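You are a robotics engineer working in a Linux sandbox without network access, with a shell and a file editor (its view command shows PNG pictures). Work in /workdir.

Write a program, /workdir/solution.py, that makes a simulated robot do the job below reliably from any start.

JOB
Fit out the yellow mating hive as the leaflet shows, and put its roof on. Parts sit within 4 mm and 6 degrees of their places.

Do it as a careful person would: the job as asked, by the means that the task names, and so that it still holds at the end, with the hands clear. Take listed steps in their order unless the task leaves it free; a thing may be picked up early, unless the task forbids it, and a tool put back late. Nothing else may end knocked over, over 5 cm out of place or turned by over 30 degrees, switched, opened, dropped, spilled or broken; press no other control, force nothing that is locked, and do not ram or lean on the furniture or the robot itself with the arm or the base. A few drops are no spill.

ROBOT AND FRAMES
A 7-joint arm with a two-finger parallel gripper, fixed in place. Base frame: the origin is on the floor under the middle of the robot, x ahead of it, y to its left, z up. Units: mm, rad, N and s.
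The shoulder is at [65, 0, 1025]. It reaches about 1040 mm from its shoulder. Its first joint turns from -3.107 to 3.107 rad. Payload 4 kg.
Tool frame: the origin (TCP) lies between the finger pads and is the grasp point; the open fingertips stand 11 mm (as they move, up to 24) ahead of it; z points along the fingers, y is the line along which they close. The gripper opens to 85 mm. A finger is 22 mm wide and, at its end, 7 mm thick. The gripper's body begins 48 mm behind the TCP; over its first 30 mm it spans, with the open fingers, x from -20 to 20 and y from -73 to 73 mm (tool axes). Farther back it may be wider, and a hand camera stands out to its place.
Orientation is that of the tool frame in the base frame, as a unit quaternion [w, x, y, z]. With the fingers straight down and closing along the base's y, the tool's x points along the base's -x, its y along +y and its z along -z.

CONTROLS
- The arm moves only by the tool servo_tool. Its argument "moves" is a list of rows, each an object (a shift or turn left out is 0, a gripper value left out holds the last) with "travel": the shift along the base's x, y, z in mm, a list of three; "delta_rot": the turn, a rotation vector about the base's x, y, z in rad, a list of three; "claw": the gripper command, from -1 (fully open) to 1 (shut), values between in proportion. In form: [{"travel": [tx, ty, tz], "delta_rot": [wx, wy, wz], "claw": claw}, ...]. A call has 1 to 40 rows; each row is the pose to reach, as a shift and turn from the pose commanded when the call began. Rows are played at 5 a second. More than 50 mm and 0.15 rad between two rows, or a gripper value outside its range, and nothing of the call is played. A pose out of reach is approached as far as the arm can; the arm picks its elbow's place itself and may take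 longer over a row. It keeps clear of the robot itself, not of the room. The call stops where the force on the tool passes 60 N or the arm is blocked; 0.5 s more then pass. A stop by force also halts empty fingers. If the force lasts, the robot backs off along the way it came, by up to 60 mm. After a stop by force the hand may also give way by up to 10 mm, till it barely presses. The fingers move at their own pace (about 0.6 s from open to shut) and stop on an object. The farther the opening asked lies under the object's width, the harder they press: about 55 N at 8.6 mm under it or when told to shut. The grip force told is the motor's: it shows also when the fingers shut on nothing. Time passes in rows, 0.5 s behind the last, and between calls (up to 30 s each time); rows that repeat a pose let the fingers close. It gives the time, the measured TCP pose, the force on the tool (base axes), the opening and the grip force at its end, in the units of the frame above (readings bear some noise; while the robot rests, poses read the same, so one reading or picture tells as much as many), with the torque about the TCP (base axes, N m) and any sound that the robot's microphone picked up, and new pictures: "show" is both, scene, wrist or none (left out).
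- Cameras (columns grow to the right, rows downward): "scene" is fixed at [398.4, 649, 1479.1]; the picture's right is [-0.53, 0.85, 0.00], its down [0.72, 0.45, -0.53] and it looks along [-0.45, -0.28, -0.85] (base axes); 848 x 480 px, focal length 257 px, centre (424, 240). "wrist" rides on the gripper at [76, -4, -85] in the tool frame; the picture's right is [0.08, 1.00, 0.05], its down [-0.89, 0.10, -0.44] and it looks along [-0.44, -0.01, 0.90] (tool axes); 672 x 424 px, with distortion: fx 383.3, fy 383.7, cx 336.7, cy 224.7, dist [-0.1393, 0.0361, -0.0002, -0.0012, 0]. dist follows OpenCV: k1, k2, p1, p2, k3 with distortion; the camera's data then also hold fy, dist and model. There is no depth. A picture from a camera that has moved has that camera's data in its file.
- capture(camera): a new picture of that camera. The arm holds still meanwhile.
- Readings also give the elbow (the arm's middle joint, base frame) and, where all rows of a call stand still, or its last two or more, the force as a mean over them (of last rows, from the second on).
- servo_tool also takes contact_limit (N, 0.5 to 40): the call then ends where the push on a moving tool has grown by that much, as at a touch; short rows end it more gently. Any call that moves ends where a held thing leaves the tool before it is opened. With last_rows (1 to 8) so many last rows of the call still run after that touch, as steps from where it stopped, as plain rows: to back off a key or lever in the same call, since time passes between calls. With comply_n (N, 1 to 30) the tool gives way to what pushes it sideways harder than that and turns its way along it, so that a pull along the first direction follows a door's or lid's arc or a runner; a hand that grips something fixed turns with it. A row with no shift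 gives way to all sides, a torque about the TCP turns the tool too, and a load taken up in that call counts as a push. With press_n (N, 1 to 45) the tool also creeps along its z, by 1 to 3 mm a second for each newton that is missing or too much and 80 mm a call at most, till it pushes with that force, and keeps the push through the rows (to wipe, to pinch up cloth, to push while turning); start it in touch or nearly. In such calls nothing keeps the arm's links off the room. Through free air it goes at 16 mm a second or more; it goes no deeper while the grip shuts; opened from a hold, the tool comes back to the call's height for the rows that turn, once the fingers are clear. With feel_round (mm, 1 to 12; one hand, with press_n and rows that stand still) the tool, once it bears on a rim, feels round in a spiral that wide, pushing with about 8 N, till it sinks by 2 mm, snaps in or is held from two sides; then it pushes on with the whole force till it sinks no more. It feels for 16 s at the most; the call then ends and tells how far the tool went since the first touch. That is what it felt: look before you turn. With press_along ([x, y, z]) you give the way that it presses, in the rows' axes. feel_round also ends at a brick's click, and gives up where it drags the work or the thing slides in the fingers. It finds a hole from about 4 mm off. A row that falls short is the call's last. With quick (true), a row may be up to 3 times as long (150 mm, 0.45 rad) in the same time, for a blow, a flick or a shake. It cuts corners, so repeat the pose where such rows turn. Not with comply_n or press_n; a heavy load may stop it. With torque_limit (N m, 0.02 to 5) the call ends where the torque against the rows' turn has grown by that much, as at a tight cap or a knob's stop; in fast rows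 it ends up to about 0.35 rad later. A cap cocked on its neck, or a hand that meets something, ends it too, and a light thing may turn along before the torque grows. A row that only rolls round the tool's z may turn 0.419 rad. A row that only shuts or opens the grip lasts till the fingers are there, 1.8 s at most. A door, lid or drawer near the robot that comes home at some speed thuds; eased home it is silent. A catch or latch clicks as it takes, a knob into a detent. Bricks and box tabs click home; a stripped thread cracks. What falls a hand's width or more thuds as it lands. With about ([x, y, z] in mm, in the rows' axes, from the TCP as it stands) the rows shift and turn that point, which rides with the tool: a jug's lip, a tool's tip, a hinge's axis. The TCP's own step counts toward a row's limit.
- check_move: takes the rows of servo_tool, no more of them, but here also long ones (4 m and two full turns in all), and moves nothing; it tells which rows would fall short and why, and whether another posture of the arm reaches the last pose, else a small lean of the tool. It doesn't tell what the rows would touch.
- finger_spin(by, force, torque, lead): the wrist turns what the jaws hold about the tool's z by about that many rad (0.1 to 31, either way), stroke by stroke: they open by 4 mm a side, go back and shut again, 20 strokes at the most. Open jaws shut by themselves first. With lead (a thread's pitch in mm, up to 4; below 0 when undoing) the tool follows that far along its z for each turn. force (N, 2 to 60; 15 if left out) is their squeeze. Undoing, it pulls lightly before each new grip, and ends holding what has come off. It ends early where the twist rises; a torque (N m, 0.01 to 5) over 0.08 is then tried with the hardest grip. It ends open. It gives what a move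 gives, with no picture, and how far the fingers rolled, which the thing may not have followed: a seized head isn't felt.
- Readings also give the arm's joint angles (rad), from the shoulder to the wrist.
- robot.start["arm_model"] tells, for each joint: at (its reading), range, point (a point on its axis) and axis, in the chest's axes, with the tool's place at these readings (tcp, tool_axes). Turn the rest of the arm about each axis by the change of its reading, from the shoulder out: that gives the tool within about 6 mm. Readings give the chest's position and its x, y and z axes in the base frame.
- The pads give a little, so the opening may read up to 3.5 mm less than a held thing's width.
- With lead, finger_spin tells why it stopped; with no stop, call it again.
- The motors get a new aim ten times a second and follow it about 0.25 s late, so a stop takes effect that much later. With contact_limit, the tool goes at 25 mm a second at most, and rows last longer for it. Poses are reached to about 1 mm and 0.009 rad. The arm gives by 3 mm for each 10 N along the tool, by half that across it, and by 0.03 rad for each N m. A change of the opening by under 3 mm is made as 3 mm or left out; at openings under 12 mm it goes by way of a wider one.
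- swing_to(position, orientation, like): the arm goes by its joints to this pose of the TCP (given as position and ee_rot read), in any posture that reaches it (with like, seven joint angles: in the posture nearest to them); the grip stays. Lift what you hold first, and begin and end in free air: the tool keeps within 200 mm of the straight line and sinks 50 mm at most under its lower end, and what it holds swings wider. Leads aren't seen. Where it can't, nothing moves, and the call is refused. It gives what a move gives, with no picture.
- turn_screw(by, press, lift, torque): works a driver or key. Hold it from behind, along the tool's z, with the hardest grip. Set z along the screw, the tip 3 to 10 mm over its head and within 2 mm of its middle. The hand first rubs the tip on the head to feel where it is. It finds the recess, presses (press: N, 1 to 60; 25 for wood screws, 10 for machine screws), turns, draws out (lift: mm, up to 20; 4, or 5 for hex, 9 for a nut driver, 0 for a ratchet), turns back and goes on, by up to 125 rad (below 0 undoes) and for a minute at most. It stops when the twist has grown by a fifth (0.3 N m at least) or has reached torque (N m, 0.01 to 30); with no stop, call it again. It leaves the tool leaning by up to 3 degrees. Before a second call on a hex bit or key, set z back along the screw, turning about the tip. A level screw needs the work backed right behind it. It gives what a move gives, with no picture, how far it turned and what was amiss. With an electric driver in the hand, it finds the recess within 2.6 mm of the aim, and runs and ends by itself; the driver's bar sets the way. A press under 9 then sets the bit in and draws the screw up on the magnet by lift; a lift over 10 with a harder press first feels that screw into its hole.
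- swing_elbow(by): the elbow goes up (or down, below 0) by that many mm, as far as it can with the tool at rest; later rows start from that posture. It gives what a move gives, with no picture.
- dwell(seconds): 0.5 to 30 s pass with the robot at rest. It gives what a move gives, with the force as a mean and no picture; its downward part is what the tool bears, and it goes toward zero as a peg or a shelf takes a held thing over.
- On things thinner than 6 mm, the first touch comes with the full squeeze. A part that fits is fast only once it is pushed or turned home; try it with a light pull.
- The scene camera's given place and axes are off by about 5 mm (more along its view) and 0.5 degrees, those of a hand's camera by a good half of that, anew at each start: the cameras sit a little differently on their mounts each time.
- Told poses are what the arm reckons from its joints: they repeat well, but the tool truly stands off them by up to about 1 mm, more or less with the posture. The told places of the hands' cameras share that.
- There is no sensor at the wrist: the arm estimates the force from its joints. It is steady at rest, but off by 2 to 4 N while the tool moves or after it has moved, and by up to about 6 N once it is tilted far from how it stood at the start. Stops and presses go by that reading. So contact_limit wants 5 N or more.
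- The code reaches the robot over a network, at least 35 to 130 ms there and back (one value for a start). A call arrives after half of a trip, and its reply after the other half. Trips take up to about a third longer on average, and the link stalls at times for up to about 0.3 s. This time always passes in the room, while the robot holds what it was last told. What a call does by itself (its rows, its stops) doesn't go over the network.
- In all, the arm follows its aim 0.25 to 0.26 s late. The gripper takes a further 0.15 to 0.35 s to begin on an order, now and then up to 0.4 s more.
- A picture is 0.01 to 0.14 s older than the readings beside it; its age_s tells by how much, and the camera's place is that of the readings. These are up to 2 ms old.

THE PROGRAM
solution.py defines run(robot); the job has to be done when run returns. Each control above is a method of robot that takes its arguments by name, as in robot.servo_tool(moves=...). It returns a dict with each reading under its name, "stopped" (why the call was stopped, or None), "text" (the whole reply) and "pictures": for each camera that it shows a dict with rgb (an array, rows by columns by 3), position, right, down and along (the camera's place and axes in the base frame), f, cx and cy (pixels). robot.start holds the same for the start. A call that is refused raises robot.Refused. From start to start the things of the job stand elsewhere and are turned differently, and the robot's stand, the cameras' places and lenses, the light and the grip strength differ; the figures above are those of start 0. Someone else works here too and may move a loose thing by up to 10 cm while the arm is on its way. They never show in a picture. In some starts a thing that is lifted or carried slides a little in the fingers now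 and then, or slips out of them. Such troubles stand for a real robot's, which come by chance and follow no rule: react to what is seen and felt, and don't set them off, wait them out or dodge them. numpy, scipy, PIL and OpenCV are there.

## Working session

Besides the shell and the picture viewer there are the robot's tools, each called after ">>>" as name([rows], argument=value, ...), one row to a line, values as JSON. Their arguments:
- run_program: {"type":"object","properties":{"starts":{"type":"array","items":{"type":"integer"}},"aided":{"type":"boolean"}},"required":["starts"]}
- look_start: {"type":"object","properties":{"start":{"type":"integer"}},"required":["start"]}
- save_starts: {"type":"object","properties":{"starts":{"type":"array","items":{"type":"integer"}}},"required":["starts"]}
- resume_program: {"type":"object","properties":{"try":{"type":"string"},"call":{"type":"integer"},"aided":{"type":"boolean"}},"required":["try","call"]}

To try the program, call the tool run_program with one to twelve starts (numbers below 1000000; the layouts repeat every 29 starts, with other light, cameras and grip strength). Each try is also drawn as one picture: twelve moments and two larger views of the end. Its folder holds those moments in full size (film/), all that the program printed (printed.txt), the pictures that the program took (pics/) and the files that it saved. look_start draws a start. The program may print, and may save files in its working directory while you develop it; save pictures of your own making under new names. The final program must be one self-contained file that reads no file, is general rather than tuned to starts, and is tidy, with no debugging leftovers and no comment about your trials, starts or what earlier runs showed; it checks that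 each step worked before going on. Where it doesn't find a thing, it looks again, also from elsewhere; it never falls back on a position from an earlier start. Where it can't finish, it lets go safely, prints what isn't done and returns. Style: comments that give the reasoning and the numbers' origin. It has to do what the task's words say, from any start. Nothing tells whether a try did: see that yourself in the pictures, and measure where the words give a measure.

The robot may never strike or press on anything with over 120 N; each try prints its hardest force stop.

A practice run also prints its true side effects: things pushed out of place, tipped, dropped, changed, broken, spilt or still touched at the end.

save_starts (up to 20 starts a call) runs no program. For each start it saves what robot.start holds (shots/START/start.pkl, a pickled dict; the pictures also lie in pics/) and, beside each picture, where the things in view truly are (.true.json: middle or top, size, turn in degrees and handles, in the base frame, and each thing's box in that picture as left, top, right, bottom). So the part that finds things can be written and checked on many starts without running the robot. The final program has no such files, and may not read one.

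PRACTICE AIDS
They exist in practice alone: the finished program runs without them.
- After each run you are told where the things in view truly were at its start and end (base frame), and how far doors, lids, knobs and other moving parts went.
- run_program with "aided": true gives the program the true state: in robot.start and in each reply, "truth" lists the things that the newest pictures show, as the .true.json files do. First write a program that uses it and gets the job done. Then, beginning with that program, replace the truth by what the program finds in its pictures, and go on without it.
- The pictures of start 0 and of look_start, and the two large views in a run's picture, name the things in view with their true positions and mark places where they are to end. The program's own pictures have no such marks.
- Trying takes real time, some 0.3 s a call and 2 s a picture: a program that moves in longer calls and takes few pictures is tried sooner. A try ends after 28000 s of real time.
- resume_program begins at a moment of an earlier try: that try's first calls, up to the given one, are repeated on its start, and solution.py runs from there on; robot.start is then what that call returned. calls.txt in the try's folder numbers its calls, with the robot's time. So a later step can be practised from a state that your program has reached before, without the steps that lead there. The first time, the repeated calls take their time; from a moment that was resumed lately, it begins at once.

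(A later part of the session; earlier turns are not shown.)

```bash
cd /workdir && ls && cat src/a_head.py src/b_shapes.py src/c_sight.py
```

```text
build.sh
dev
pics
runs
shots
solution.py
src
start0
v
"""Fits out the mating hive in the leaflet's order: queen excluder, feeder, three frames,
entrance slide, crown board, roof.

Every thing is known as a union of boxes, and is located by fitting the edges of that shape to
the pictures. The same fits calibrate the cameras. Grips are chosen by checking candidates
against a model of the arm and the hand. Units are mm, rad, N and s; a pose is a 4 x 4 matrix.
"""
import contextlib
import copy
import functools
import itertools
from collections import namedtuple

import cv2
import numpy as np
from scipy.spatial.transform import Rotation

X, Y, Z = np.eye(3)


# ------------------------------------------------------------------------------------ poses

def unit(v):
    return v / np.maximum(np.linalg.norm(v, axis=-1, keepdims=True), 1e-9)


def wrap(angle):
    return (angle + np.pi) % (2 * np.pi) - np.pi


def pose(place=(0, 0, 0), axes=np.eye(3)):
    T = np.eye(4)
    T[:3, :3], T[:3, 3] = axes, place
    return T


def turn(vector, about=(0, 0, 0)):
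    """The pose that turns by a rotation vector about a point."""
    R = cv2.Rodrigues(np.asarray(vector, float))[0]
    return pose(about - R @ about, R)


def swing(a, b):
    """The least rotation vector that takes the direction a to the direction b."""
    return unit(np.cross(a, b)) * np.arccos(np.clip(unit(a) @ unit(b), -1, 1))


def inverse(T):
    return pose(-T[:3, :3].T @ T[:3, 3], T[:3, :3].T)


def apply(T, points):
    return np.asarray(points, float) @ T[:3, :3].T + T[:3, 3]


def difference(A, B):
    """Shift and rotation vector, in base axes, that lead from pose A to pose B."""
    return B[:3, 3] - A[:3, 3], Rotation.from_matrix(B[:3, :3] @ A[:3, :3].T).as_rotvec()


def moved(T, shift=(0, 0, 0), rotation=(0, 0, 0)):
    return pose(T[:3, 3] + shift, turn(rotation)[:3, :3] @ T[:3, :3])


def standing(place, yaw):
    return moved(pose(place), rotation=yaw * Z)


def yaw_of(T):
    return np.arctan2(T[1, 0], T[0, 0])


def level(angle):
    return np.array([np.cos(angle), np.sin(angle), 0])


def square(axes):
    """The nearest true rotation."""
    U, _, V = np.linalg.svd(axes)
    return U @ V


# ----------------------------------------------------------------------------------- shapes

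class Shape:
    """A union of boxes, each given as (x span, y span, z span[, material])."""

    def __init__(self, boxes):
        spans = np.sort(np.array([box[:3] for box in boxes], float), axis=2)
        self.lo, self.hi = spans[..., 0], spans[..., 1]
        self.material = np.array([box[3] if len(box) > 3 else 0 for box in boxes])
        self.corners = np.array([c for box in spans for c in itertools.product(*box)])
        self.middle = (self.lo.min(0) + self.hi.max(0)) / 2
        self.radius = np.linalg.norm(self.corners - self.middle, axis=1).max()

    def hides(self, eye, points):
        """Which of the points lie behind the shape, seen from the eye."""
        rays = points - eye
        rays = np.where(abs(rays) < 1e-9, 1e-9, rays)[:, None]
        a, b = (self.lo - eye) / rays, (self.hi - eye) / rays
        enter, leave = np.minimum(a, b).max(2), np.maximum(a, b).min(2)
        return ((0 < enter) & (enter < np.minimum(leave, 1))).any(1)


class Model(Shape):
    """A shape with points, some 5 mm apart, on those edges that can show in a picture."""

    def __init__(self, boxes, least=1):
        super().__init__(boxes)
        samples = {}
        for (lo, hi), a, i, j in itertools.product(zip(self.lo, self.hi), range(3), (0, 1), (0, 1)):
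            along, u, v = np.roll(np.eye(3), -a, axis=0)
            start = lo + (hi - lo) * (i * u + j * v)
            u, v = u * (2 * i - 1), v * (2 * j - 1)
            quarters = np.array([-u - v, u - v, u + v, v - u])
            count = max(int((hi[a] - lo[a]) / 5) + 1, least)
            for step in (np.arange(count) + 0.5) / count:
                point = start + step * (hi - lo) * along
                probes = (point + 0.05 * quarters)[:, None]
                inside = ((probes > self.lo) & (probes < self.hi)).all(2)
                filled = inside.any(1)
                flush = filled.sum() == 2 and np.ptp(self.material[inside.argmax(1)][filled]) == 0
                if not (flush or filled.all()):
                    samples[tuple(point.round(1))] = (
                        point, along, u, v, unit(quarters[~filled].sum(0)), filled.sum() == 1)
        # u and v are the normals of the two faces that meet at the edge.
        self.points, self.along, self.u, self.v, self.out, self.convex = map(
            np.array, zip(*samples.values()))
        self.points -= 0.2 * self.out * self.convex[:, None]     # outer edges are a little blunt

    def scaled(self, size):
        twin = copy.copy(self)
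        for name in ('lo', 'hi', 'corners', 'middle', 'radius', 'points'):
            setattr(twin, name, getattr(self, name) * size)
        return twin


class Thing:
    """A shape at a pose."""

    def __init__(self, kind, shape, T):
        self.kind, self.shape, self.T = kind, shape, T
        self.holder = None      # the thing in which it has been set
        self.found = True       # else the pose is no more than a guess

    def at(self, T):
        return Thing(self.kind, self.shape, T)

    @property
    def middle(self):
        return apply(self.T, self.shape.middle)

    @property
    def heights(self):
        return apply(self.T, self.shape.corners)[:, 2]

    def hides(self, eye, points):
        back = inverse(self.T)
        return self.shape.hides(apply(back, eye), apply(back, points))

    def gap(self, other):
        """A lower bound of the distance to another thing, by separating axes; below 0 they overlap."""
        a, b = self.shape, other.shape
        rough = np.linalg.norm(self.middle - other.middle) - a.radius - b.radius
        if rough > 40:
            return rough
        T = inverse(self.T) @ other.T
        axes = np.vstack([np.eye(3), T[:3, :3].T, np.cross(np.eye(3)[:, None], T[:3, :3].T).reshape(9, 3)])
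        axes = unit(axes[np.linalg.norm(axes, axis=1) > 1e-3]).T
        apart = abs(((a.lo + a.hi) / 2 @ axes)[:, None] - apply(T, (b.lo + b.hi) / 2) @ axes)
        reach = ((a.hi - a.lo) @ abs(axes))[:, None] + (b.hi - b.lo) @ abs(T[:3, :3].T @ axes)
        return (apart - reach / 2).max(2).min()


def span(half, middle=0):
    return middle - half, middle + half


# The kit's measures were taken from close pictures, and are given for its largest size. All of
# it comes at one common size between 0.92 and 1, which the program measures. Each origin lies
# in the middle of the thing's underside. The hive's x points to the feeder's end, and its
# entrance is on the side of -y.
RIM, LEDGE, NOTCH, FLOOR = 116, 110, 100, 10          # heights in the hive
NOTCHES, GROOVE, ENTRANCE = (-80, -40, 0), 28, -40    # places along the hive
WALL, GUIDE_GAP, GUIDE_TOP = 69.6, 4.6, 45            # the outer wall and the slide's guides
SLOT_FLOOR, SLOT_TOP, SHORT_SLOT = 6, 28, -70         # the slotted block
SIDES = (-1, 1)


def hive_boxes():
    boxes = [(span(112), span(WALL), (0, FLOOR)),
             (span(40, ENTRANCE), (-WALL, -WALL - 30), (0, FLOOR))]
    ends = [-100] + [x + s * 12 for x in NOTCHES for s in SIDES] + [100]
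    lip = -WALL - GUIDE_GAP
    for s in SIDES:
        lining = (s * 57.5, s * 65.5)
        boxes += [((s * 108, s * 112), span(WALL), (FLOOR, RIM)),
                  (span(108), (s * 65.5, s * WALL), (FLOOR, RIM)),
                  ((s * 100, s * 108), span(65.5), (FLOOR, LEDGE), 1),
                  (span(100), lining, (FLOOR, NOTCH), 1),
                  (span(2.4, ENTRANCE + s * 25.8), (-WALL, lip), (FLOOR, GUIDE_TOP), 2),
                  (span(5.1, ENTRANCE + s * 23.1), (lip, lip - 3.3), (FLOOR, GUIDE_TOP), 2)]
        boxes += [(ends[i:i + 2], lining, (NOTCH, LEDGE), 1) for i in (0, 2, 4, 6)]
        boxes += [(span(2.5, GROOVE + k * 5), (s * 51.5, s * 57.5), (FLOOR, 92), 2) for k in SIDES]
    return boxes


def stand_boxes():
    boxes = [(span(85), span(69.5), (0, 8))]
    for s in SIDES:
        rail = (s * 57.5, s * 69.5)
        boxes += [(span(7, k * 78), rail, (8, 86)) for k in SIDES] + [(span(85), rail, (86, 99))]
        boxes += [(x, rail, (99, 104)) for x in ((-85, -68), (-42, -13), (13, 42), (68, 85))]
    return boxes


MODELS = {
    'hive': Model(hive_boxes()),
    'stand': Model(stand_boxes()),
    'block': Model([(span(40), span(105), (0, SLOT_FLOOR))]
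                   + [(span(6.2, s * 7.95), (-19.5, 104.5), (SLOT_FLOOR, SLOT_TOP)) for s in SIDES]
                   + [(span(30), span(6.2, SHORT_SLOT + s * 7.95), (SLOT_FLOOR, SLOT_TOP))
                      for s in SIDES]),
    'excluder': Model([(span(1.5), span(56), (0, 97))], least=5),      # held, it shows edge on
    'feeder': Model([(span(29), span(55), (0, 27)), (span(26), span(6), (27, 91.7))]
                    + [(span(1.5, s * 27.5), span(55), (27, 70)) for s in SIDES]
                    + [(span(26), span(1.5, s * 53.5), (27, 70)) for s in SIDES]),
    'frame': Model([(span(11), span(64.5), (78, 88)), (span(8), span(53), (0, 5)),
                    (span(1), span(47), (5, 78), 1)]
                   + [(span(8), span(3, s * 50), (5, 78)) for s in SIDES]),
    'slide': Model([(span(22), span(1.5), (0, 84)), (span(8), (-18.5, -1.5), (68, 84))]),
    'crown board': Model([(span(106.5), span(64), (0, 4.8)), (span(40), span(9), (4.8, 18.8), 1)]),
    'roof': Model([(span(119), span(76.5), (0, 34)), (span(121.7), span(79.2), (34, 35)),
                   (span(60), span(11), (35, 52.5))]),
}

PAD, PAD_THICK, PAD_LONG, WIDEST = 11, 7, 38, 85      # a finger pad (half width), the opening


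def tip_ahead(opening):
    """How far the fingertips stand ahead of the TCP: they swing on 57 mm links, from the given
    11 mm when open to 24 mm when shut."""
    return min(24.0, np.sqrt(57 ** 2 - (opening / 2 - 5) ** 2) - 32)


@functools.lru_cache(None)
def hand_shape(opening, lens, pads=True):
    """The hand in the tool's frame: given measures, and beyond them what the scene camera shows."""
    tip, half = tip_ahead(opening), opening / 2
    boxes = [(span(14.5), span(max(half + 31, 66)), (-92, tip - 62)),     # outer finger links
             (span(20), span(max(half + 8, 30)), (-92, tip - 62)),         # inner ones
             (span(27), span(38), (-90, -78)),                             # the round, tapering body
             (span(39), span(26), (-125, -90)), (span(31), span(41), (-125, -90)),
             (span(46), span(46), (-350, -125)),
             ((-62, -39), span(18), (-130, -80)),                          # plug
             (span(48), (46, 84), (-200, -130)),                           # sensor housing
             ((39, lens[0] + 26), span(17, lens[1]), (-135, lens[2] - 12)),
             (span(20, lens[0]), span(17, lens[1]), (lens[2] - 12, lens[2] + 6))]   # camera
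    for s in SIDES:
        boxes += [(span(wide), (s * max(half - 15, 0), s * (half + out)), (tip - 62, tip - PAD_LONG))
                  for wide, out in ((20, 21), (14.5, 34))]
        if pads:
            boxes += [(span(PAD), (s * half, s * (half + PAD_THICK)), (tip - PAD_LONG, tip)),
                      (span(8), (s * half, s * (half + 13)), (tip - PAD_LONG, tip - 5.5))]     # its backing
    return Shape(boxes)



# ---------------------------------------------------------------- fitting shapes to pictures

# Two colour ratios (as logarithms) that mark a strongly coloured part, and the least they reach.
HUES = {'excluder': (((-1, 1, 0), (0, 1, -1)), 0.08), 'slide': (((1, -1, 0), (1, 0, -1)), 0.3)}


class View:
    """A picture of the hand's camera, with the hand and the things that may hide something."""

    def __init__(self, picture, hand, things):
        self.hand, self.things = hand, things
        axes = square(np.column_stack([picture['right'], picture['down'], picture['along']]))
        self.T = self.told = pose(picture['position'], axes)
        self.focus = np.array([picture['f'], picture.get('fy', picture['f'])])
        self.centre = np.array([picture['cx'], picture['cy']]) - 0.5    # to pixel middles
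        self.distortion = picture.get('dist', np.zeros(5))
        # In logarithms an edge has the same contrast in light and shade.
        self.image = cv2.GaussianBlur(np.log(np.float32(picture['rgb']) + 25), (0, 0), 0.6)

    def project(self, points):
        p = apply(inverse(self.T), points)
        x, y = np.moveaxis(p[..., :2] / np.maximum(p[..., 2:], 1), -1, 0)
        k1, k2, p1, p2, k3 = self.distortion
        r = np.minimum(x * x + y * y, 3.5)       # the polynomial holds only within the picture
        k = 1 + r * (k1 + r * (k2 + r * k3)) + 2 * np.clip(p1 * y + p2 * x, -0.02, 0.02)
        return np.stack([x * k + p2 * r, y * k + p1 * r], -1) * self.focus + self.centre

    def sees(self, points, things):
        pixels = self.project(points)
        seen = ((pixels > 4) & (pixels < np.array(self.image.shape[1::-1]) - 5)).all(1)
        seen &= (points - self.T[:3, 3]) @ self.T[:3, 2] > 20
        for thing in things:
            if seen.any():
                seen[seen] = ~thing.hides(self.T[:3, 3], points[seen])
        return seen

    def colours(self, pixels):
        return cv2.remap(self.image, np.float32(pixels), None, cv2.INTER_CUBIC,
                         borderMode=cv2.BORDER_REPLICATE)


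class Outline:
    """Those edge points of a thing that show in a view, and what the picture holds across them."""

    def __init__(self, view, thing):
        self.view, self.thing = view, thing
        shape = thing.shape
        others = [other for other in view.hand + view.things if other is not thing]
        self.seen = view.sees(apply(thing.T, shape.points + 0.6 * shape.out), [thing] + others)
        rays = apply(inverse(thing.T), view.T[:3, 3]) - shape.points
        silhouette = shape.convex & ((rays * shape.u).sum(1) * (rays * shape.v).sum(1) < 0)
        self.weight = np.where(silhouette, 1, 0.5)[self.seen]     # creases show by shading only
        if thing.kind in HUES:
            beyond = shape.points + 0.6 * shape.out - 0.5 * rays
            self.contour = (silhouette & ~shape.hides(shape.points[0] + rays[0], beyond))[self.seen]
            self.weight *= np.where(self.contour, 1, 0.5)
        # A point counts by the pixels that it stands for, so edges seen end on count little.
        self.distance = np.linalg.norm(rays[self.seen], axis=1)
        pixels = 5 * view.focus[0] * np.linalg.norm(np.cross(shape.along, rays)[self.seen], axis=1) / self.distance ** 2
        self.weight *= np.minimum(pixels / 4, np.sqrt(pixels / 4))

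    def project(self):
        """Brings the pixels up to date, and the gain: pixels across the edge for 1 mm of shift."""
        shape, T = self.thing.shape, self.thing.T
        self.points = apply(T, shape.points[self.seen])
        self.pixels = self.view.project(self.points)
        slopes = (self.view.project(self.points[:, None] + 0.1 * np.eye(3)) - self.pixels[:, None]) * 10
        self.tangent = unit(np.einsum('ni,nij->nj', shape.along[self.seen] @ T[:3, :3].T, slopes))
        self.normal = self.tangent[:, ::-1] * (-1, 1)
        self.gain = np.einsum('nij,nj->ni', slopes, self.normal)
        return self

    def leverage(self, frame):
        """Pixels across the edge for a shift along, and a turn about, each axis of a frame."""
        torque = np.cross(self.points - frame[:3, 3], self.gain)
        return np.hstack([self.gain @ frame[:3, :3], torque @ frame[:3, :3]])

    def peaks(self, reach):
        """In half pixels from -reach to reach across each edge point: how clear an edge the
        picture has there (0 to 1), and its exact offset."""
        steps = np.arange(-reach - 2, reach + 2.1, 0.5)
        across = self.pixels[:, None] + steps[:, None] * self.normal[:, None]
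        colours = sum(self.view.colours(across + s * self.tangent[:, None]) for s in (-1.5, 0, 1.5)) / 3
        change = np.linalg.norm(colours[:, 4:-2] - colours[:, 2:-4], axis=2)
        a, b, c = change[:, :-2], change[:, 1:-1], change[:, 2:]
        # Grain and wood texture stay under 0.05 a pixel; real edges lie at 0.1 to 0.6.
        clear = ((b > a) & (b >= c)) * b ** 2 / (b ** 2 + 0.08 ** 2)
        if self.thing.kind in HUES:
            # The part's colour has to end at its contour, and to go on across its other edges.
            ratios, least = HUES[self.thing.kind]
            hue = (colours @ np.float32(ratios).T).min(2)
            outward = (self.thing.shape.out[self.seen] @ self.thing.T[:3, :3].T * self.gain).sum(1) > 0
            inner, outer = np.where(outward[:, None], (hue[:, :-8], hue[:, 8:]), (hue[:, 8:], hue[:, :-8]))
            fall = (inner - outer) / np.maximum(inner, 0.3)
            clear *= inner > least - 0.3 * (self.distance[:, None] < 220)      # faces that graze the sight pale
            clear *= np.clip(np.where(self.contour[:, None], 4 * fall, 2 - 3 * abs(fall)), 0, 1)
        return clear, steps[4:-4] + np.clip(0.25 * (a - c) / np.minimum(a - 2 * b + c, -1e-9), -0.5, 0.5)

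    def match(self, reach):
        """For each edge point the weight and the offset of the likeliest edge in the picture."""
        clear, offset = self.project().peaks(reach)
        best = np.arange(len(clear)), (clear * np.exp(-1.4 * (offset / reach) ** 2)).argmax(1)
        return clear[best] * self.weight, offset[best]


def outlines(views, thing):
    return [line for line in (Outline(view, thing) for view in views) if len(line.weight) > 5]


def nudged(T, frame, step):
    """The pose after a shift and a turn (six numbers) in the axes of a frame."""
    T = frame @ moved(pose(), step[:3], step[3:]) @ inverse(frame) @ T
    return pose(T[:3, 3], square(T[:3, :3]))      # rounding errors would multiply from fit to fit


def robust_step(A, offset, weight, gone, spread, reach):
    """Least squares that discount stray edges. The unknowns have gone that far from their first
    guess, and are expected within spread of it."""
    step = np.zeros(len(spread))
    for _ in range(5):
        trust = weight / (1 + (4 * (offset - A @ step) / reach) ** 2) ** 2
        step = np.linalg.solve(A.T * trust @ A + np.diag(spread ** -2.0),
                               A.T @ (trust * offset) - gone / spread ** 2)
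    return step


def search(lines, frame, spread):
    """The step within spread that lays most edge points on edges. A random search that narrows
    down, as least squares alone would settle on a neighbouring parallel edge."""
    A = np.vstack([line.project().leverage(frame) for line in lines]) * spread
    lengths = np.linalg.norm(A, axis=1)
    telling = np.flatnonzero(lengths > 0.1 * lengths.max())
    travel = np.sqrt((lengths[telling] ** 2).mean())
    reach = int(min(2.2 * travel, 70)) + 3
    clear = np.vstack([line.peaks(reach)[0] * line.weight[:, None] for line in lines])
    random = np.random.default_rng(0)
    some = random.permutation(telling)[:300]
    A, clear = np.float32(2 * A[some]), np.float32(clear[some])
    starts = np.arange(len(A)) * clear.shape[1]
    steps = np.vstack([np.zeros(6), random.uniform(-1, 1, (2000, 6))])
    for width in 0.3 * 0.6 ** np.arange(6):
        blurred = cv2.GaussianBlur(clear, (0, 1), max(1.6, 0.8 * width * travel)).ravel()
        columns = np.clip(np.float32(steps) @ A.T + 2 * reach + 0.5, 0, 4 * reach).astype(int)
        score = blurred[starts + columns].sum(1) * (1 - 0.01 * (steps ** 2).sum(1))     # ties go to short steps
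        best = steps[np.argsort(-score)[:30]]
        steps = np.vstack([best, np.repeat(best, 25, 0) + width * random.normal(size=(750, 6))])
        steps = np.clip(steps, -1.2, 1.2)
    return best[0] * spread


def support(lines):
    """The share of the edge points that have an edge of the picture within about a pixel. It is
    taken for the worst of the thing's axes, as a shift along some edges leaves those in place."""
    if not lines:
        return 0
    clear, offset = np.hstack([line.match(2) for line in lines])
    found, weight = clear * np.exp(-0.5 * offset ** 2), np.hstack([line.weight for line in lines])
    overall = found.sum() / (weight.sum() + 8)      # a few points alone prove nothing
    telling = np.vstack([unit(line.gain @ line.thing.T[:3, :3]) ** 2 for line in lines])
    return min(overall, ((found @ telling + 4 * overall) / (weight @ telling + 4)).min())


def fit(thing, views, spread, frame=None):
    """Moves the thing to where the views show it, and gives the support. spread tells how far
    it may be off, along and about the axes of frame (else the base's, at its middle)."""
    frame = pose(thing.middle) if frame is None else frame
    spread = np.array(spread, float)
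    lines = outlines(views, thing)
    if not lines:
        return 0
    gone = search(lines, frame, spread)
    thing.T = nudged(thing.T, frame, gone)
    lines = outlines(views, thing)
    for reach in (4, 3, 2) if lines else ():
        weight, offset = np.hstack([line.match(reach) for line in lines])
        A = np.vstack([line.leverage(frame) for line in lines])
        weight /= 1 + (0.5 * A[:, :3]) ** 2 @ np.ones(3)      # from close by the model's own errors count
        step = robust_step(A, offset, weight, gone, spread / 2, reach)
        thing.T, gone = nudged(thing.T, frame, step), gone + step
    return support(lines)


def shows(view, thing):
    """The support that a view gives a thing within 2 mm of its pose."""
    before = thing.T
    rating = fit(thing, [view], (2, 2, 2, 0.01, 0.01, 0.01))
    thing.T = before
    return rating


def best_fit(thing, views, trials, frame):
    """Fits a thing from several first guesses, and keeps the best supported pose. Each trial is
    a pose, the spreads of the fits that follow one another, and the support that it forfeits
    for being less likely."""
    rated = []
    for thing.T, spreads, doubt in trials:
        rated.append(([fit(thing, views, spread, frame) for spread in spreads][-1] - doubt, thing.T))
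    thing.T = max(rated, key=lambda pair: pair[0])[1]
```

```bash
cd /workdir && cat src/d_scene.py src/e_arm.py
```

```text
# --------------------------------------------------------------------------- finding things

CELL, PLAN = 3.0, 1020      # a plan view's cell, and its half width: a little over the arm's reach
SURE = 0.33                 # the least support at which a fit is believed
FAINT = 0.2                 # the same before calibration, and for the thin excluder


def on_table(shift, yaw):
    """The spread of a thing that stands on a level surface."""
    return shift, shift, 1, 0.003, 0.003, yaw


def enlarged(image, factor):
    return cv2.resize(np.float32(image), None, fx=factor, fy=factor)


def from_above(view, height, fineness=1):
    """A view's picture cast on a level plane, and a weight that favours steep sight."""
    ticks = np.arange(-PLAN, PLAN, 8 * CELL) + 3.5 * CELL
    points = np.dstack(np.meshgrid(ticks, ticks, height))
    seen = view.sees(points.reshape(-1, 3), view.hand).reshape(points.shape[:2])
    weight = enlarged(seen, 8) ** 4 * enlarged(unit(points - view.T[:3, 3])[..., 2] ** 6, 8)
    return view.colours(enlarged(view.project(points), 8 * fineness)), weight


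def table_height(views):
    """The height at which neighbouring views agree best on the texture."""
    def agreement(height):
        layers = [from_above(view, height) for view in views]
        signs = [np.sign(cv2.GaussianBlur(c[..., 1], (0, 0), 1.2) - cv2.GaussianBlur(c[..., 1], (0, 0), 4))
                 * (weight > 0.01) for c, weight in layers]
        products = np.multiply(signs[1:], signs[:-1])
        return products.sum() / (abs(products).sum() + 1)

    rough = max(np.arange(600, 900, 15), key=agreement)       # any bench that one stands at
    return float(max(rough + np.arange(-9, 10, 3), key=agreement))


def rectangles(views, size, height, tint, solid):
    """Places and yaws of level rectangles of a size at a height, the likeliest first. They are
    rated by the edges along their four sides, and by standing out in the tint (weights of red,
    green and blue). A solid one also has the tint rising inward across each side."""
    tinted = edges = total = 0
    for view in views:
        colours, weight = from_above(view, height, 2)
        gx, gy = cv2.Sobel(colours, -1, 1, 0) / 8, cv2.Sobel(colours, -1, 0, 1) / 8
        xx, yy, xy = (cv2.transform(g, np.ones((1, 3))) for g in (gx * gx, gy * gy, gx * gy))
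        # With doubled angles, edges add up whichever of their sides is the brighter.
        doubled = np.dstack([xx - yy, 2 * xy]) / (xx + yy + 0.12 ** 2)[..., None]
        edges += enlarged(doubled, 0.5) * weight[..., None]
        tinted += enlarged(colours, 0.5) @ np.float32(tint) * weight
        total += weight
    tinted = (tinted - total * tinted.sum() / total.sum()) / (total + 1e-4)
    layers = cv2.GaussianBlur(np.float32(np.dstack([edges / (total[..., None] + 0.003), tinted])), (0, 0), 1.3)
    a, b = (int(round(side / 2 / CELL)) for side in size)
    best, yaws = np.zeros((2, *total.shape), np.float32)
    for yaw in np.radians(np.arange(0, 180, 5, np.float32)):
        spin = cv2.getRotationMatrix2D((PLAN / CELL, PLAN / CELL), float(np.degrees(yaw)), 1)
        cos, sin, shade = cv2.split(cv2.warpAffine(layers, spin, best.shape))
        across = cos * np.cos(2 * yaw) + sin * np.sin(2 * yaw)
        score = 0
        for axis, half, side in ((1, a, (1, 2 * b + 1)), (0, b, (2 * a + 1, 1))):
            edge = cv2.blur(across if axis else -across, side)
            rise = cv2.blur(cv2.Sobel(shade, -1, axis, 1 - axis), side) * (0.5 if solid else 0)
            score += sum(np.roll(np.sqrt(np.maximum(edge + s * rise, 0)), s * half, axis) for s in SIDES)
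        contrast = cv2.blur(shade, (2 * a + 1, 2 * b + 1)) - cv2.blur(shade, (2 * a + 25, 2 * b + 25))
        score = cv2.warpAffine(score ** 2 * np.sqrt(0.003 + np.maximum(contrast, 0)), spin, best.shape,
                               flags=cv2.WARP_INVERSE_MAP | cv2.INTER_LINEAR)
        yaws[score > best], best = yaw, np.maximum(best, score)
    while best.max() > 0:
        cell = cv2.minMaxLoc(best)[3]
        yield np.array(cell) * CELL - PLAN, yaws[cell[::-1]]
        cv2.circle(best, cell, 6 + min(a, b) // 2, 0, -1)


def laid(kind, rotation):
    """The pose of a model that is turned so and rests at height 0, its middle over the origin."""
    corners = apply(turn(rotation), MODELS[kind].corners)
    return moved(turn(rotation), -(corners.min(0) + corners.max(0) * (1, 1, 0)) / (2, 2, 1))


# How a thing may rest: its pose under the middle of the rectangle that it shows from above, that
# rectangle's size and height, the thing's tint, and whether the rectangle is solid.
GREY, WOOD, RED, GREEN = (-0.6, 0, 1), (0.5, 0.5, 0), (1, -1, 0), (-1, 1.5, -0.5)
RESTS = {
    'roof': [(pose(), (244, 159), 35, (-1, 0.5, 0.5), True)],
    'crown board': [(pose(), (213, 128), 5, WOOD, True)],
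    'hive': [(pose(), (214, 129), 113, (0, 0, 0), False)],     # some benches are as yellow
    'frame': [(pose((0, 0, 21)), (22, 129), 109, WOOD, True)],
    'stand': [(pose(), (170, 139), 8, GREY, False), (pose(), (170, 127), 101, GREY, False)],
    'feeder': [(pose(), (56, 108), 70, GREY, False)],
    'excluder': [(pose((0, 0, SLOT_FLOOR)), (14, 112), 85, GREEN, True)],
    'block': [(pose(), (80, 210), 6, GREY, True)],
    'slide': [(laid('slide', 1.32 * X), (44, 82), 10, RED, True),      # on its knob
              (laid('slide', -np.pi / 2 * X), (44, 82), 10, RED, True)],
}
# The excluder leans a little, and the slide may lie on something: spreads in their own axes.
PLAY = {'excluder': (5, 8, 3, 0.015, 0.08, 0.05), 'slide': (5, 7, 5, 0.11, 0.06, 0.06)}
ROUGHLY = (3, 3, 3, 0.04, 0.04, 0.03)
ONE_WAY_ROUND = ('hive', 'block', 'slide')
STANDING = ('hive', 'roof', 'crown board', 'feeder', 'stand', 'block')


class Scene:
    """What is known of the bench and the things on it."""

    def __init__(self):
        self.things = []
        self.table = 800      # a cautious guess, until it is measured
        self.bench = []       # places at which there is bench, as things stood there
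        self.size = 0.96
        self.mount_error = pose()      # from the hand camera's told pose to its true one

    def all(self, kind):
        return [thing for thing in self.things if thing.kind == kind]

    def make(self, kind, T):
        return Thing(kind, MODELS[kind].scaled(self.size), T)

    def within(self, thing, place, yaw=0):
        """A pose given in the measures of a thing's model."""
        return thing.T @ standing(self.size * np.array(place), yaw)

    def guesses(self, kind, views):
        """Poses at which a thing may be: by what holds it or what it holds, and by its looks."""
        if kind == 'stand':
            yield from (self.within(frame, (0, 0, -21)) for frame in self.all('frame'))
        if kind == 'block':
            for plate in self.all('excluder'):
                for s in SIDES:
                    place = self.within(plate, (0, s * 42.5, 0))[:2, 3]
                    yield standing((*place, self.table), yaw_of(plate.T) + (s > 0) * np.pi)
        for rest, size, height, tint, solid in RESTS[kind]:
            found = rectangles(views, self.size * np.array(size), self.table + self.size * height, tint, solid)
            for place, yaw in itertools.islice(found, 6):
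                for flip in (0, np.pi)[:1 + (kind in ONE_WAY_ROUND)]:
                    yield standing((*place, self.table), yaw + flip) @ pose(self.size * rest[:3, 3], rest[:3, :3])

    def find(self, things, views):
        """Moves things of one kind to the best supported poses. Tells whether all were found."""
        kind, rated = things[0].kind, []
        self.things[:] = [thing for thing in self.things if thing not in things]
        others = [other for other in self.things if other.found and other.kind in MODELS]
        for n, T in enumerate([thing.T for thing in things] + list(self.guesses(kind, views))):
            trial = self.make(kind, T)
            if any(trial.gap(other) < -14 for other in others):
                continue
            stayed = n < len(things)
            loose = kind in ('excluder', 'block')      # their guesses are the roughest
            rating = fit(trial, views, on_table(4, 0.04) if stayed else on_table(25, 0.3) if loose else on_table(14, 0.15))
            if kind in PLAY:
                rating = fit(trial, views, PLAY[kind], trial.T)
            if rating > (FAINT if kind == 'excluder' else 0.4) and all(trial.gap(other) > -7 for other in others):
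                rated.append((rating + 0.08 * stayed, trial))
        for thing in things:
            thing.found = bool(rated)
            if rated:
                thing.T = max(rated, key=lambda pair: pair[0])[1].T
                rated = [(rating, trial) for rating, trial in rated if trial.gap(thing) > 0]
        self.things += things
        return all(thing.found for thing in things)

    def begin(self, views):
        """Starts afresh from the roof, whose plain outline gives a first measure of everything."""
        def assume(table, size, mount_error, T):
            self.table, self.size, self.mount_error = table, size, mount_error
            self.things[:] = [self.make('roof', T)]
            for view in views:
                view.T = view.told @ mount_error
            return self.things[0]

        trials, first = [], (table_height(views), 0.96, pose())
        assume(*first, pose())
        for T in list(self.guesses('roof', views)):
            roof = assume(*first, T)
            fit(roof, views, on_table(14, 0.15))
            self.calibrate(views, (8, 8, 6, 4, 3))
            rating = support(outlines(views, roof)) * (abs(self.size - 0.96) < 0.12)
            trials.append((rating, self.table, self.size, self.mount_error, roof.T))
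        assume(*max(trials, key=lambda trial: trial[0])[1:])

    def refit(self, thing, views):
        """Brings the pose of a thing up to date, along with the parts that were set in it."""
        before = thing.T
        if thing.kind in STANDING and abs(before[2, 3] - self.table) < 4 and before[2, 2] > 0.999:
            T = standing((*before[:2, 3], self.table), yaw_of(before))
            trials = [(T, [on_table(4, 0.03)], 0), (T, [on_table(15, 0.1), on_table(3, 0.02)], 0.1)]
        else:
            play = np.array(PLAY.get(thing.kind, ROUGHLY))
            trials = [(before, [play], 0), (moved(before, 5 * Z), [2 * play, play], 0.08)]
        best_fit(thing, views, trials, before @ pose(thing.shape.middle))
        # Each view counts by itself, as the thing may have been moved between them.
        telling = [line.view for line in outlines(views, thing) if line.weight.sum() > 20]
        if min([shows(view, thing) for view in telling], default=0) < SURE:
            thing.T = before
            raise Trouble(f'the {thing.kind} does not show where it was expected')
        self.carry_along(thing, before)

    def carry_along(self, holder, before):
        for part in self.things:
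            if part.holder is holder:
                part.T = holder.T @ inverse(before) @ part.T

    def find_leaflet(self, views):
        """The leaflet matters as an obstacle: a white board up to 460 by 350 mm that leans back
        at 54 degrees from its lower edge. It is taken as a flight of steps."""
        steps = Shape([(span(245), (0.72 * z - 35, 190), (z, z + 29)) for z in range(0, 290, 29)])
        for place, yaw in itertools.islice(rectangles(views, (440, 60), self.table, (0, 0, 3), True), 30):
            yaw += np.pi * (level(yaw + np.pi / 2)[:2] @ place < 0)
            leaflet = Thing('leaflet', steps, standing((*place, self.table), yaw))
            facing = level(yaw + np.pi / 2)[:2] @ unit(place) > 0.8 and np.linalg.norm(place) < 900
            if facing and all(leaflet.gap(thing) > -25 for thing in self.things):
                self.things.append(leaflet)
                return

    def align(self, view):
        """Shifts a view onto the things as they are known, for as long as the mount is not."""
        lines = [line for thing in self.things if thing.kind in STANDING for line in outlines([view], thing)]
        if lines:
            frame = pose(np.vstack([line.project().points for line in lines]).mean(0))
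            step = search(lines, frame, np.array([14, 14, 14, 0.015, 0.015, 0.02]))
            view.T = nudged(view.T, frame, -step)

    def calibrate(self, views, reaches):
        """Adjusts together the camera's mount, the bench's height, the kit's size and the places
        of the things that stand on the bench. Each view may be off a little by itself, too."""
        things = list({thing: 0 for view in views for thing in view.things if thing.kind in STANDING})
        first = 8 + 6 * len(views)
        spread = np.array([3] * 3 + [0.006] * 3 + [15, 0.04] + ([0.3] * 3 + [0.0007] * 3) * len(views)
                          + [10, 10, 0.1] * len(things))
        for thing in things:
            thing.T = standing((*thing.T[:2, 3], self.table), yaw_of(thing.T))
        for reach in reaches:
            gone = np.zeros(len(spread))
            gone[:6] = np.hstack(difference(pose(), self.mount_error))
            blocks, matches = [], []
            for v, view in enumerate(views):
                own = slice(8 + 6 * v, 14 + 6 * v)
                gone[own] = np.hstack(difference(pose(), inverse(view.told @ self.mount_error) @ view.T))
                for t, thing in enumerate(things):
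                    for line in outlines([view], thing) if thing in view.things else ():
                        matches.append(line.match(reach))
                        A = np.zeros((len(line.weight), len(spread)))
                        A[:, :6] = A[:, own] = -line.leverage(view.T)
                        A[:, 6] = line.gain[:, 2]
                        A[:, 7] = (line.gain * (line.points - thing.T[:3, 3])).sum(1) / self.size
                        A[:, first + 3 * t:first + 3 * t + 3] = line.leverage(thing.T)[:, (0, 1, 5)]
                        blocks.append(A)
            if not matches:
                return
            weight, offset = np.hstack(matches)
            step = robust_step(np.vstack(blocks), offset, weight, gone, spread, reach)
            self.mount_error = nudged(self.mount_error, self.mount_error, step[:6])
            self.table, self.size = self.table + step[6], self.size + step[7]
            for view, own in zip(views, step[8:first].reshape(-1, 6)):
                view.T = nudged(view.T, view.T, step[:6] + own)
            for thing, (x, y, yaw) in zip(things, step[first:].reshape(-1, 3)):
                thing.T = thing.T @ standing((x, y, 0), yaw)
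            for thing in {*things, *self.things}:
                thing.T = moved(thing.T, step[6] * Z)
                if thing.kind in MODELS:
                    thing.shape = MODELS[thing.kind].scaled(self.size)


# -------------------------------------------------------------------------------------- arm

class Trouble(Exception):
    """A step did not work; the message tells what was seen or felt."""


DOWNWARD = pose(axes=np.diag([1.0, -1, -1]))     # fingers down, the camera on the side of +x
MAST = np.array([-115, 174])      # the robot's own mast, from the shoulder
MAST_ROOM = 85                    # the radii of the mast and of a link, and a little air
ROBOT = Shape([(span(70), span(70), (-300, 70)), (span(35, MAST[0]), span(35, MAST[1]), (-300, 900))])


def bent(roll, bend):
    """The rotation of a pair of joints: about the link, then across it."""
    c, s, C, S = np.cos(roll), np.sin(roll), np.cos(bend), np.sin(bend)
    return np.array([[c * C, -s, c * S], [s * C, c, s * S], [-S, 0, C]])


def pointing(direction, near):
    """Roll and bend that point a link, with the roll within a quarter turn of near."""
    roll, bend = np.arctan2(direction[1], direction[0]), np.arctan2(np.hypot(*direction[:2]), direction[2])
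    return (roll, bend) if abs(wrap(roll - near)) < np.pi / 2 else (wrap(roll + np.pi), -bend)


def mast_room(elbows, wrist):
    """The air between the links and the mast, whose head is 50 mm wider, for each of the elbows."""
    along = np.linspace(0, 1, 12)[:, None, None]
    links = np.vstack([along * elbows, elbows + along * (wrist - elbows)])
    return (np.linalg.norm(links[..., :2] - MAST, axis=2) - np.clip(links[..., 2] - 330, 0, 50)).min(0) - MAST_ROOM


class Arm:
    """Moves the tool, and tells which poses are in reach with the elbow up."""

    def __init__(self, robot):
        self.robot = robot
        self.read(robot.start)
        self.aim = self.T
        model = robot.start['arm_model']
        chest = pose(robot.start['chest position'], np.array(robot.start['chest axes']).T)
        joints = apply(chest, model['point'])
        self.shoulder = np.append(joints[0][:2], joints[1][2])
        self.upper = np.linalg.norm(joints[3] - joints[1])
        self.lower = np.linalg.norm(joints[5] - joints[3])
        self.hand = np.linalg.norm(apply(chest, model['tcp']) - joints[5])
        self.limits = np.array(model['range'])[:, 1]
        self.stretch = self.upper + self.lower - 8     # leaves the elbow bent by 0.3 rad

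    def read(self, reply):
        self.reply = reply
        self.T = pose(reply['position'], Rotation.from_quat(np.roll(reply['ee_rot'], -1)).as_matrix())
        self.opening = reply['grip_width']
        self.angles = np.array(reply['joint angles'])

    def bearing(self, place):
        return np.arctan2(place[1] - self.shoulder[1], place[0] - self.shoulder[0])

    def wrist(self, T):
        return T[:3, 3] - self.hand * T[:3, 2] - self.shoulder

    def elbow(self, T):
        """The elbow, from the shoulder, as high as the mast allows; and the room left there."""
        wrist = self.wrist(T)
        far, ahead = min(np.linalg.norm(wrist), self.stretch), unit(wrist)
        part = (far ** 2 + self.upper ** 2 - self.lower ** 2) / (2 * far)
        right = unit(np.cross(ahead, Z)) * np.sqrt(max(self.upper ** 2 - part ** 2, 1))
        swivel = np.arange(0, 0.95, 0.1)[:, None]
        elbows = part * ahead + np.cos(swivel) * np.cross(right, ahead) + np.sin(swivel) * right
        room = mast_room(elbows, wrist)
        best = np.minimum(room, 25).argmax()
        return elbows[best], room[best]

    def joints(self, T):
        wrist, elbow = self.wrist(T), self.elbow(T)[0]
        first = pointing(elbow, np.arctan2(wrist[1], wrist[0]))
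        forearm = unit(wrist - elbow) @ bent(*first)
        second = np.arctan2(forearm[1], forearm[0]), np.arccos(forearm[2])
        R = bent(*first) @ bent(*second)
        third = pointing(T[:3, 2] @ R, 0)
        x = -T[:3, 0] @ R @ bent(*third)
        return np.array([*first, *second, *third, np.arctan2(x[1], x[0])]) * (1, 1, -1, 1, -1, 1, -1)

    def tool(self, q):
        upper = bent(q[0], q[1])
        lower = upper @ bent(-q[2], q[3])
        R = lower @ bent(-q[4], q[5]) @ bent(np.pi - q[6], 0)
        return pose(self.shoulder + self.upper * upper[:, 2] + self.lower * lower[:, 2] + self.hand * R[:, 2], R)

    def slack(self, T):
        """How far a pose is from the arm's nearest limit, in mm (0.01 rad count as 1 mm); below
        0 it is out of reach. A straight wrist counts as a limit, as the joints flip there."""
        wrist = self.wrist(T)
        reach = min(self.stretch - np.linalg.norm(wrist), np.linalg.norm(wrist[:2]) - 170)
        if reach < 0:
            return reach
        q = self.joints(T)
        joints = (self.limits - abs(q) - (0.2, 0.2, 0.2, 0.08, 0.2, 0.05, 0.2)).min()
        return min(reach, 2 * self.elbow(T)[1], 100 * joints, 100 * (abs(q[5]) - 0.2))

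    def drawn_in(self, T):
        """The pose, drawn level toward the shoulder as far as the arm's reach asks for."""
        for _ in range(30):
            wrist = self.wrist(T)
            if np.linalg.norm(wrist) < self.stretch and self.joints(T)[5] < self.limits[5] - 0.05:
                break
            T = moved(T, -10 * unit(wrist * [1, 1, 0]))
        return T

    def swing(self, angles):
        """Goes to a posture with all joints turning evenly. Left to itself the arm lets its elbow
        drift sideways until it meets the mast; this way the posture is known at all times. Short
        stretches keep the tool as near the straight line as swing_to demands."""
        count = int(abs(angles - self.angles).max() / 1.3) + 1
        for q in np.linspace(self.angles, angles, count + 1)[1:]:
            T = self.tool(q)
            quaternion = np.roll(Rotation.from_matrix(T[:3, :3]).as_quat(), 1)
            if mast_room(self.upper * bent(*self.angles[:2])[:, 2], self.wrist(self.T)) > -10:
                with contextlib.suppress(self.robot.Refused):
                    self.read(self.robot.swing_to(position=T[:3, 3].tolist(), orientation=quaternion.tolist(),
                                                  like=q.tolist()))
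                    if self.arrived(T):
                        continue
            # Close to the robot's body swing_to balks, while rows find their own way past it.
            for between in np.linspace(self.angles, q, 5)[1:]:
                self.move(self.tool(between))

    def arrived(self, T):
        """Rows count from the last aim; after a stop or a shortfall, from where the tool got to."""
        shift, rotation = difference(self.T, T)
        done = not self.reply['stopped'] and np.linalg.norm(shift) < 6 and np.linalg.norm(rotation) < 0.05
        self.aim = T if done and 'out of reach' not in self.reply['text'] else self.T
        if 'left the tool' in self.reply['text']:
            raise Trouble('the part has slipped out of the fingers')
        return done

    def line(self, T, pace=20, **options):
        """Goes straight to a pose, by at most pace mm a row. Tells whether it got there."""
        start = self.aim
        shift, rotation = difference(start, T)
        count = int(max(np.linalg.norm(shift) / pace, np.linalg.norm(rotation) / 0.1)) + 1
        for shares in np.array_split(np.arange(1, count + 1) / count, (count + 39) // 40):
            poses = [moved(start, share * shift, share * rotation) for share in shares]
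            rows = [{'travel': travel.tolist(), 'delta_rot': turning.tolist()}
                    for travel, turning in (difference(self.aim, T) for T in poses)]
            self.read(self.robot.servo_tool(moves=rows, **options))
            if not self.arrived(poses[-1]):
                if "on the row's line" in self.reply['text']:
                    share = difference(start, self.T)[0] @ shift / max(shift @ shift, 1)
                    self.aim = moved(start, share * shift, share * rotation)
                return False
        return True

    def move(self, T, pace=20, **options):
        if not self.line(T, pace, **options):
            raise Trouble(self.reply['stopped'] or 'the arm fell short of its aim')

    def grip(self, opening):
        self.read(self.robot.servo_tool(moves=[{'claw': float(np.clip(1 - 2 * opening / WIDEST, -1, 1))}]))
        self.arrived(self.aim)
```

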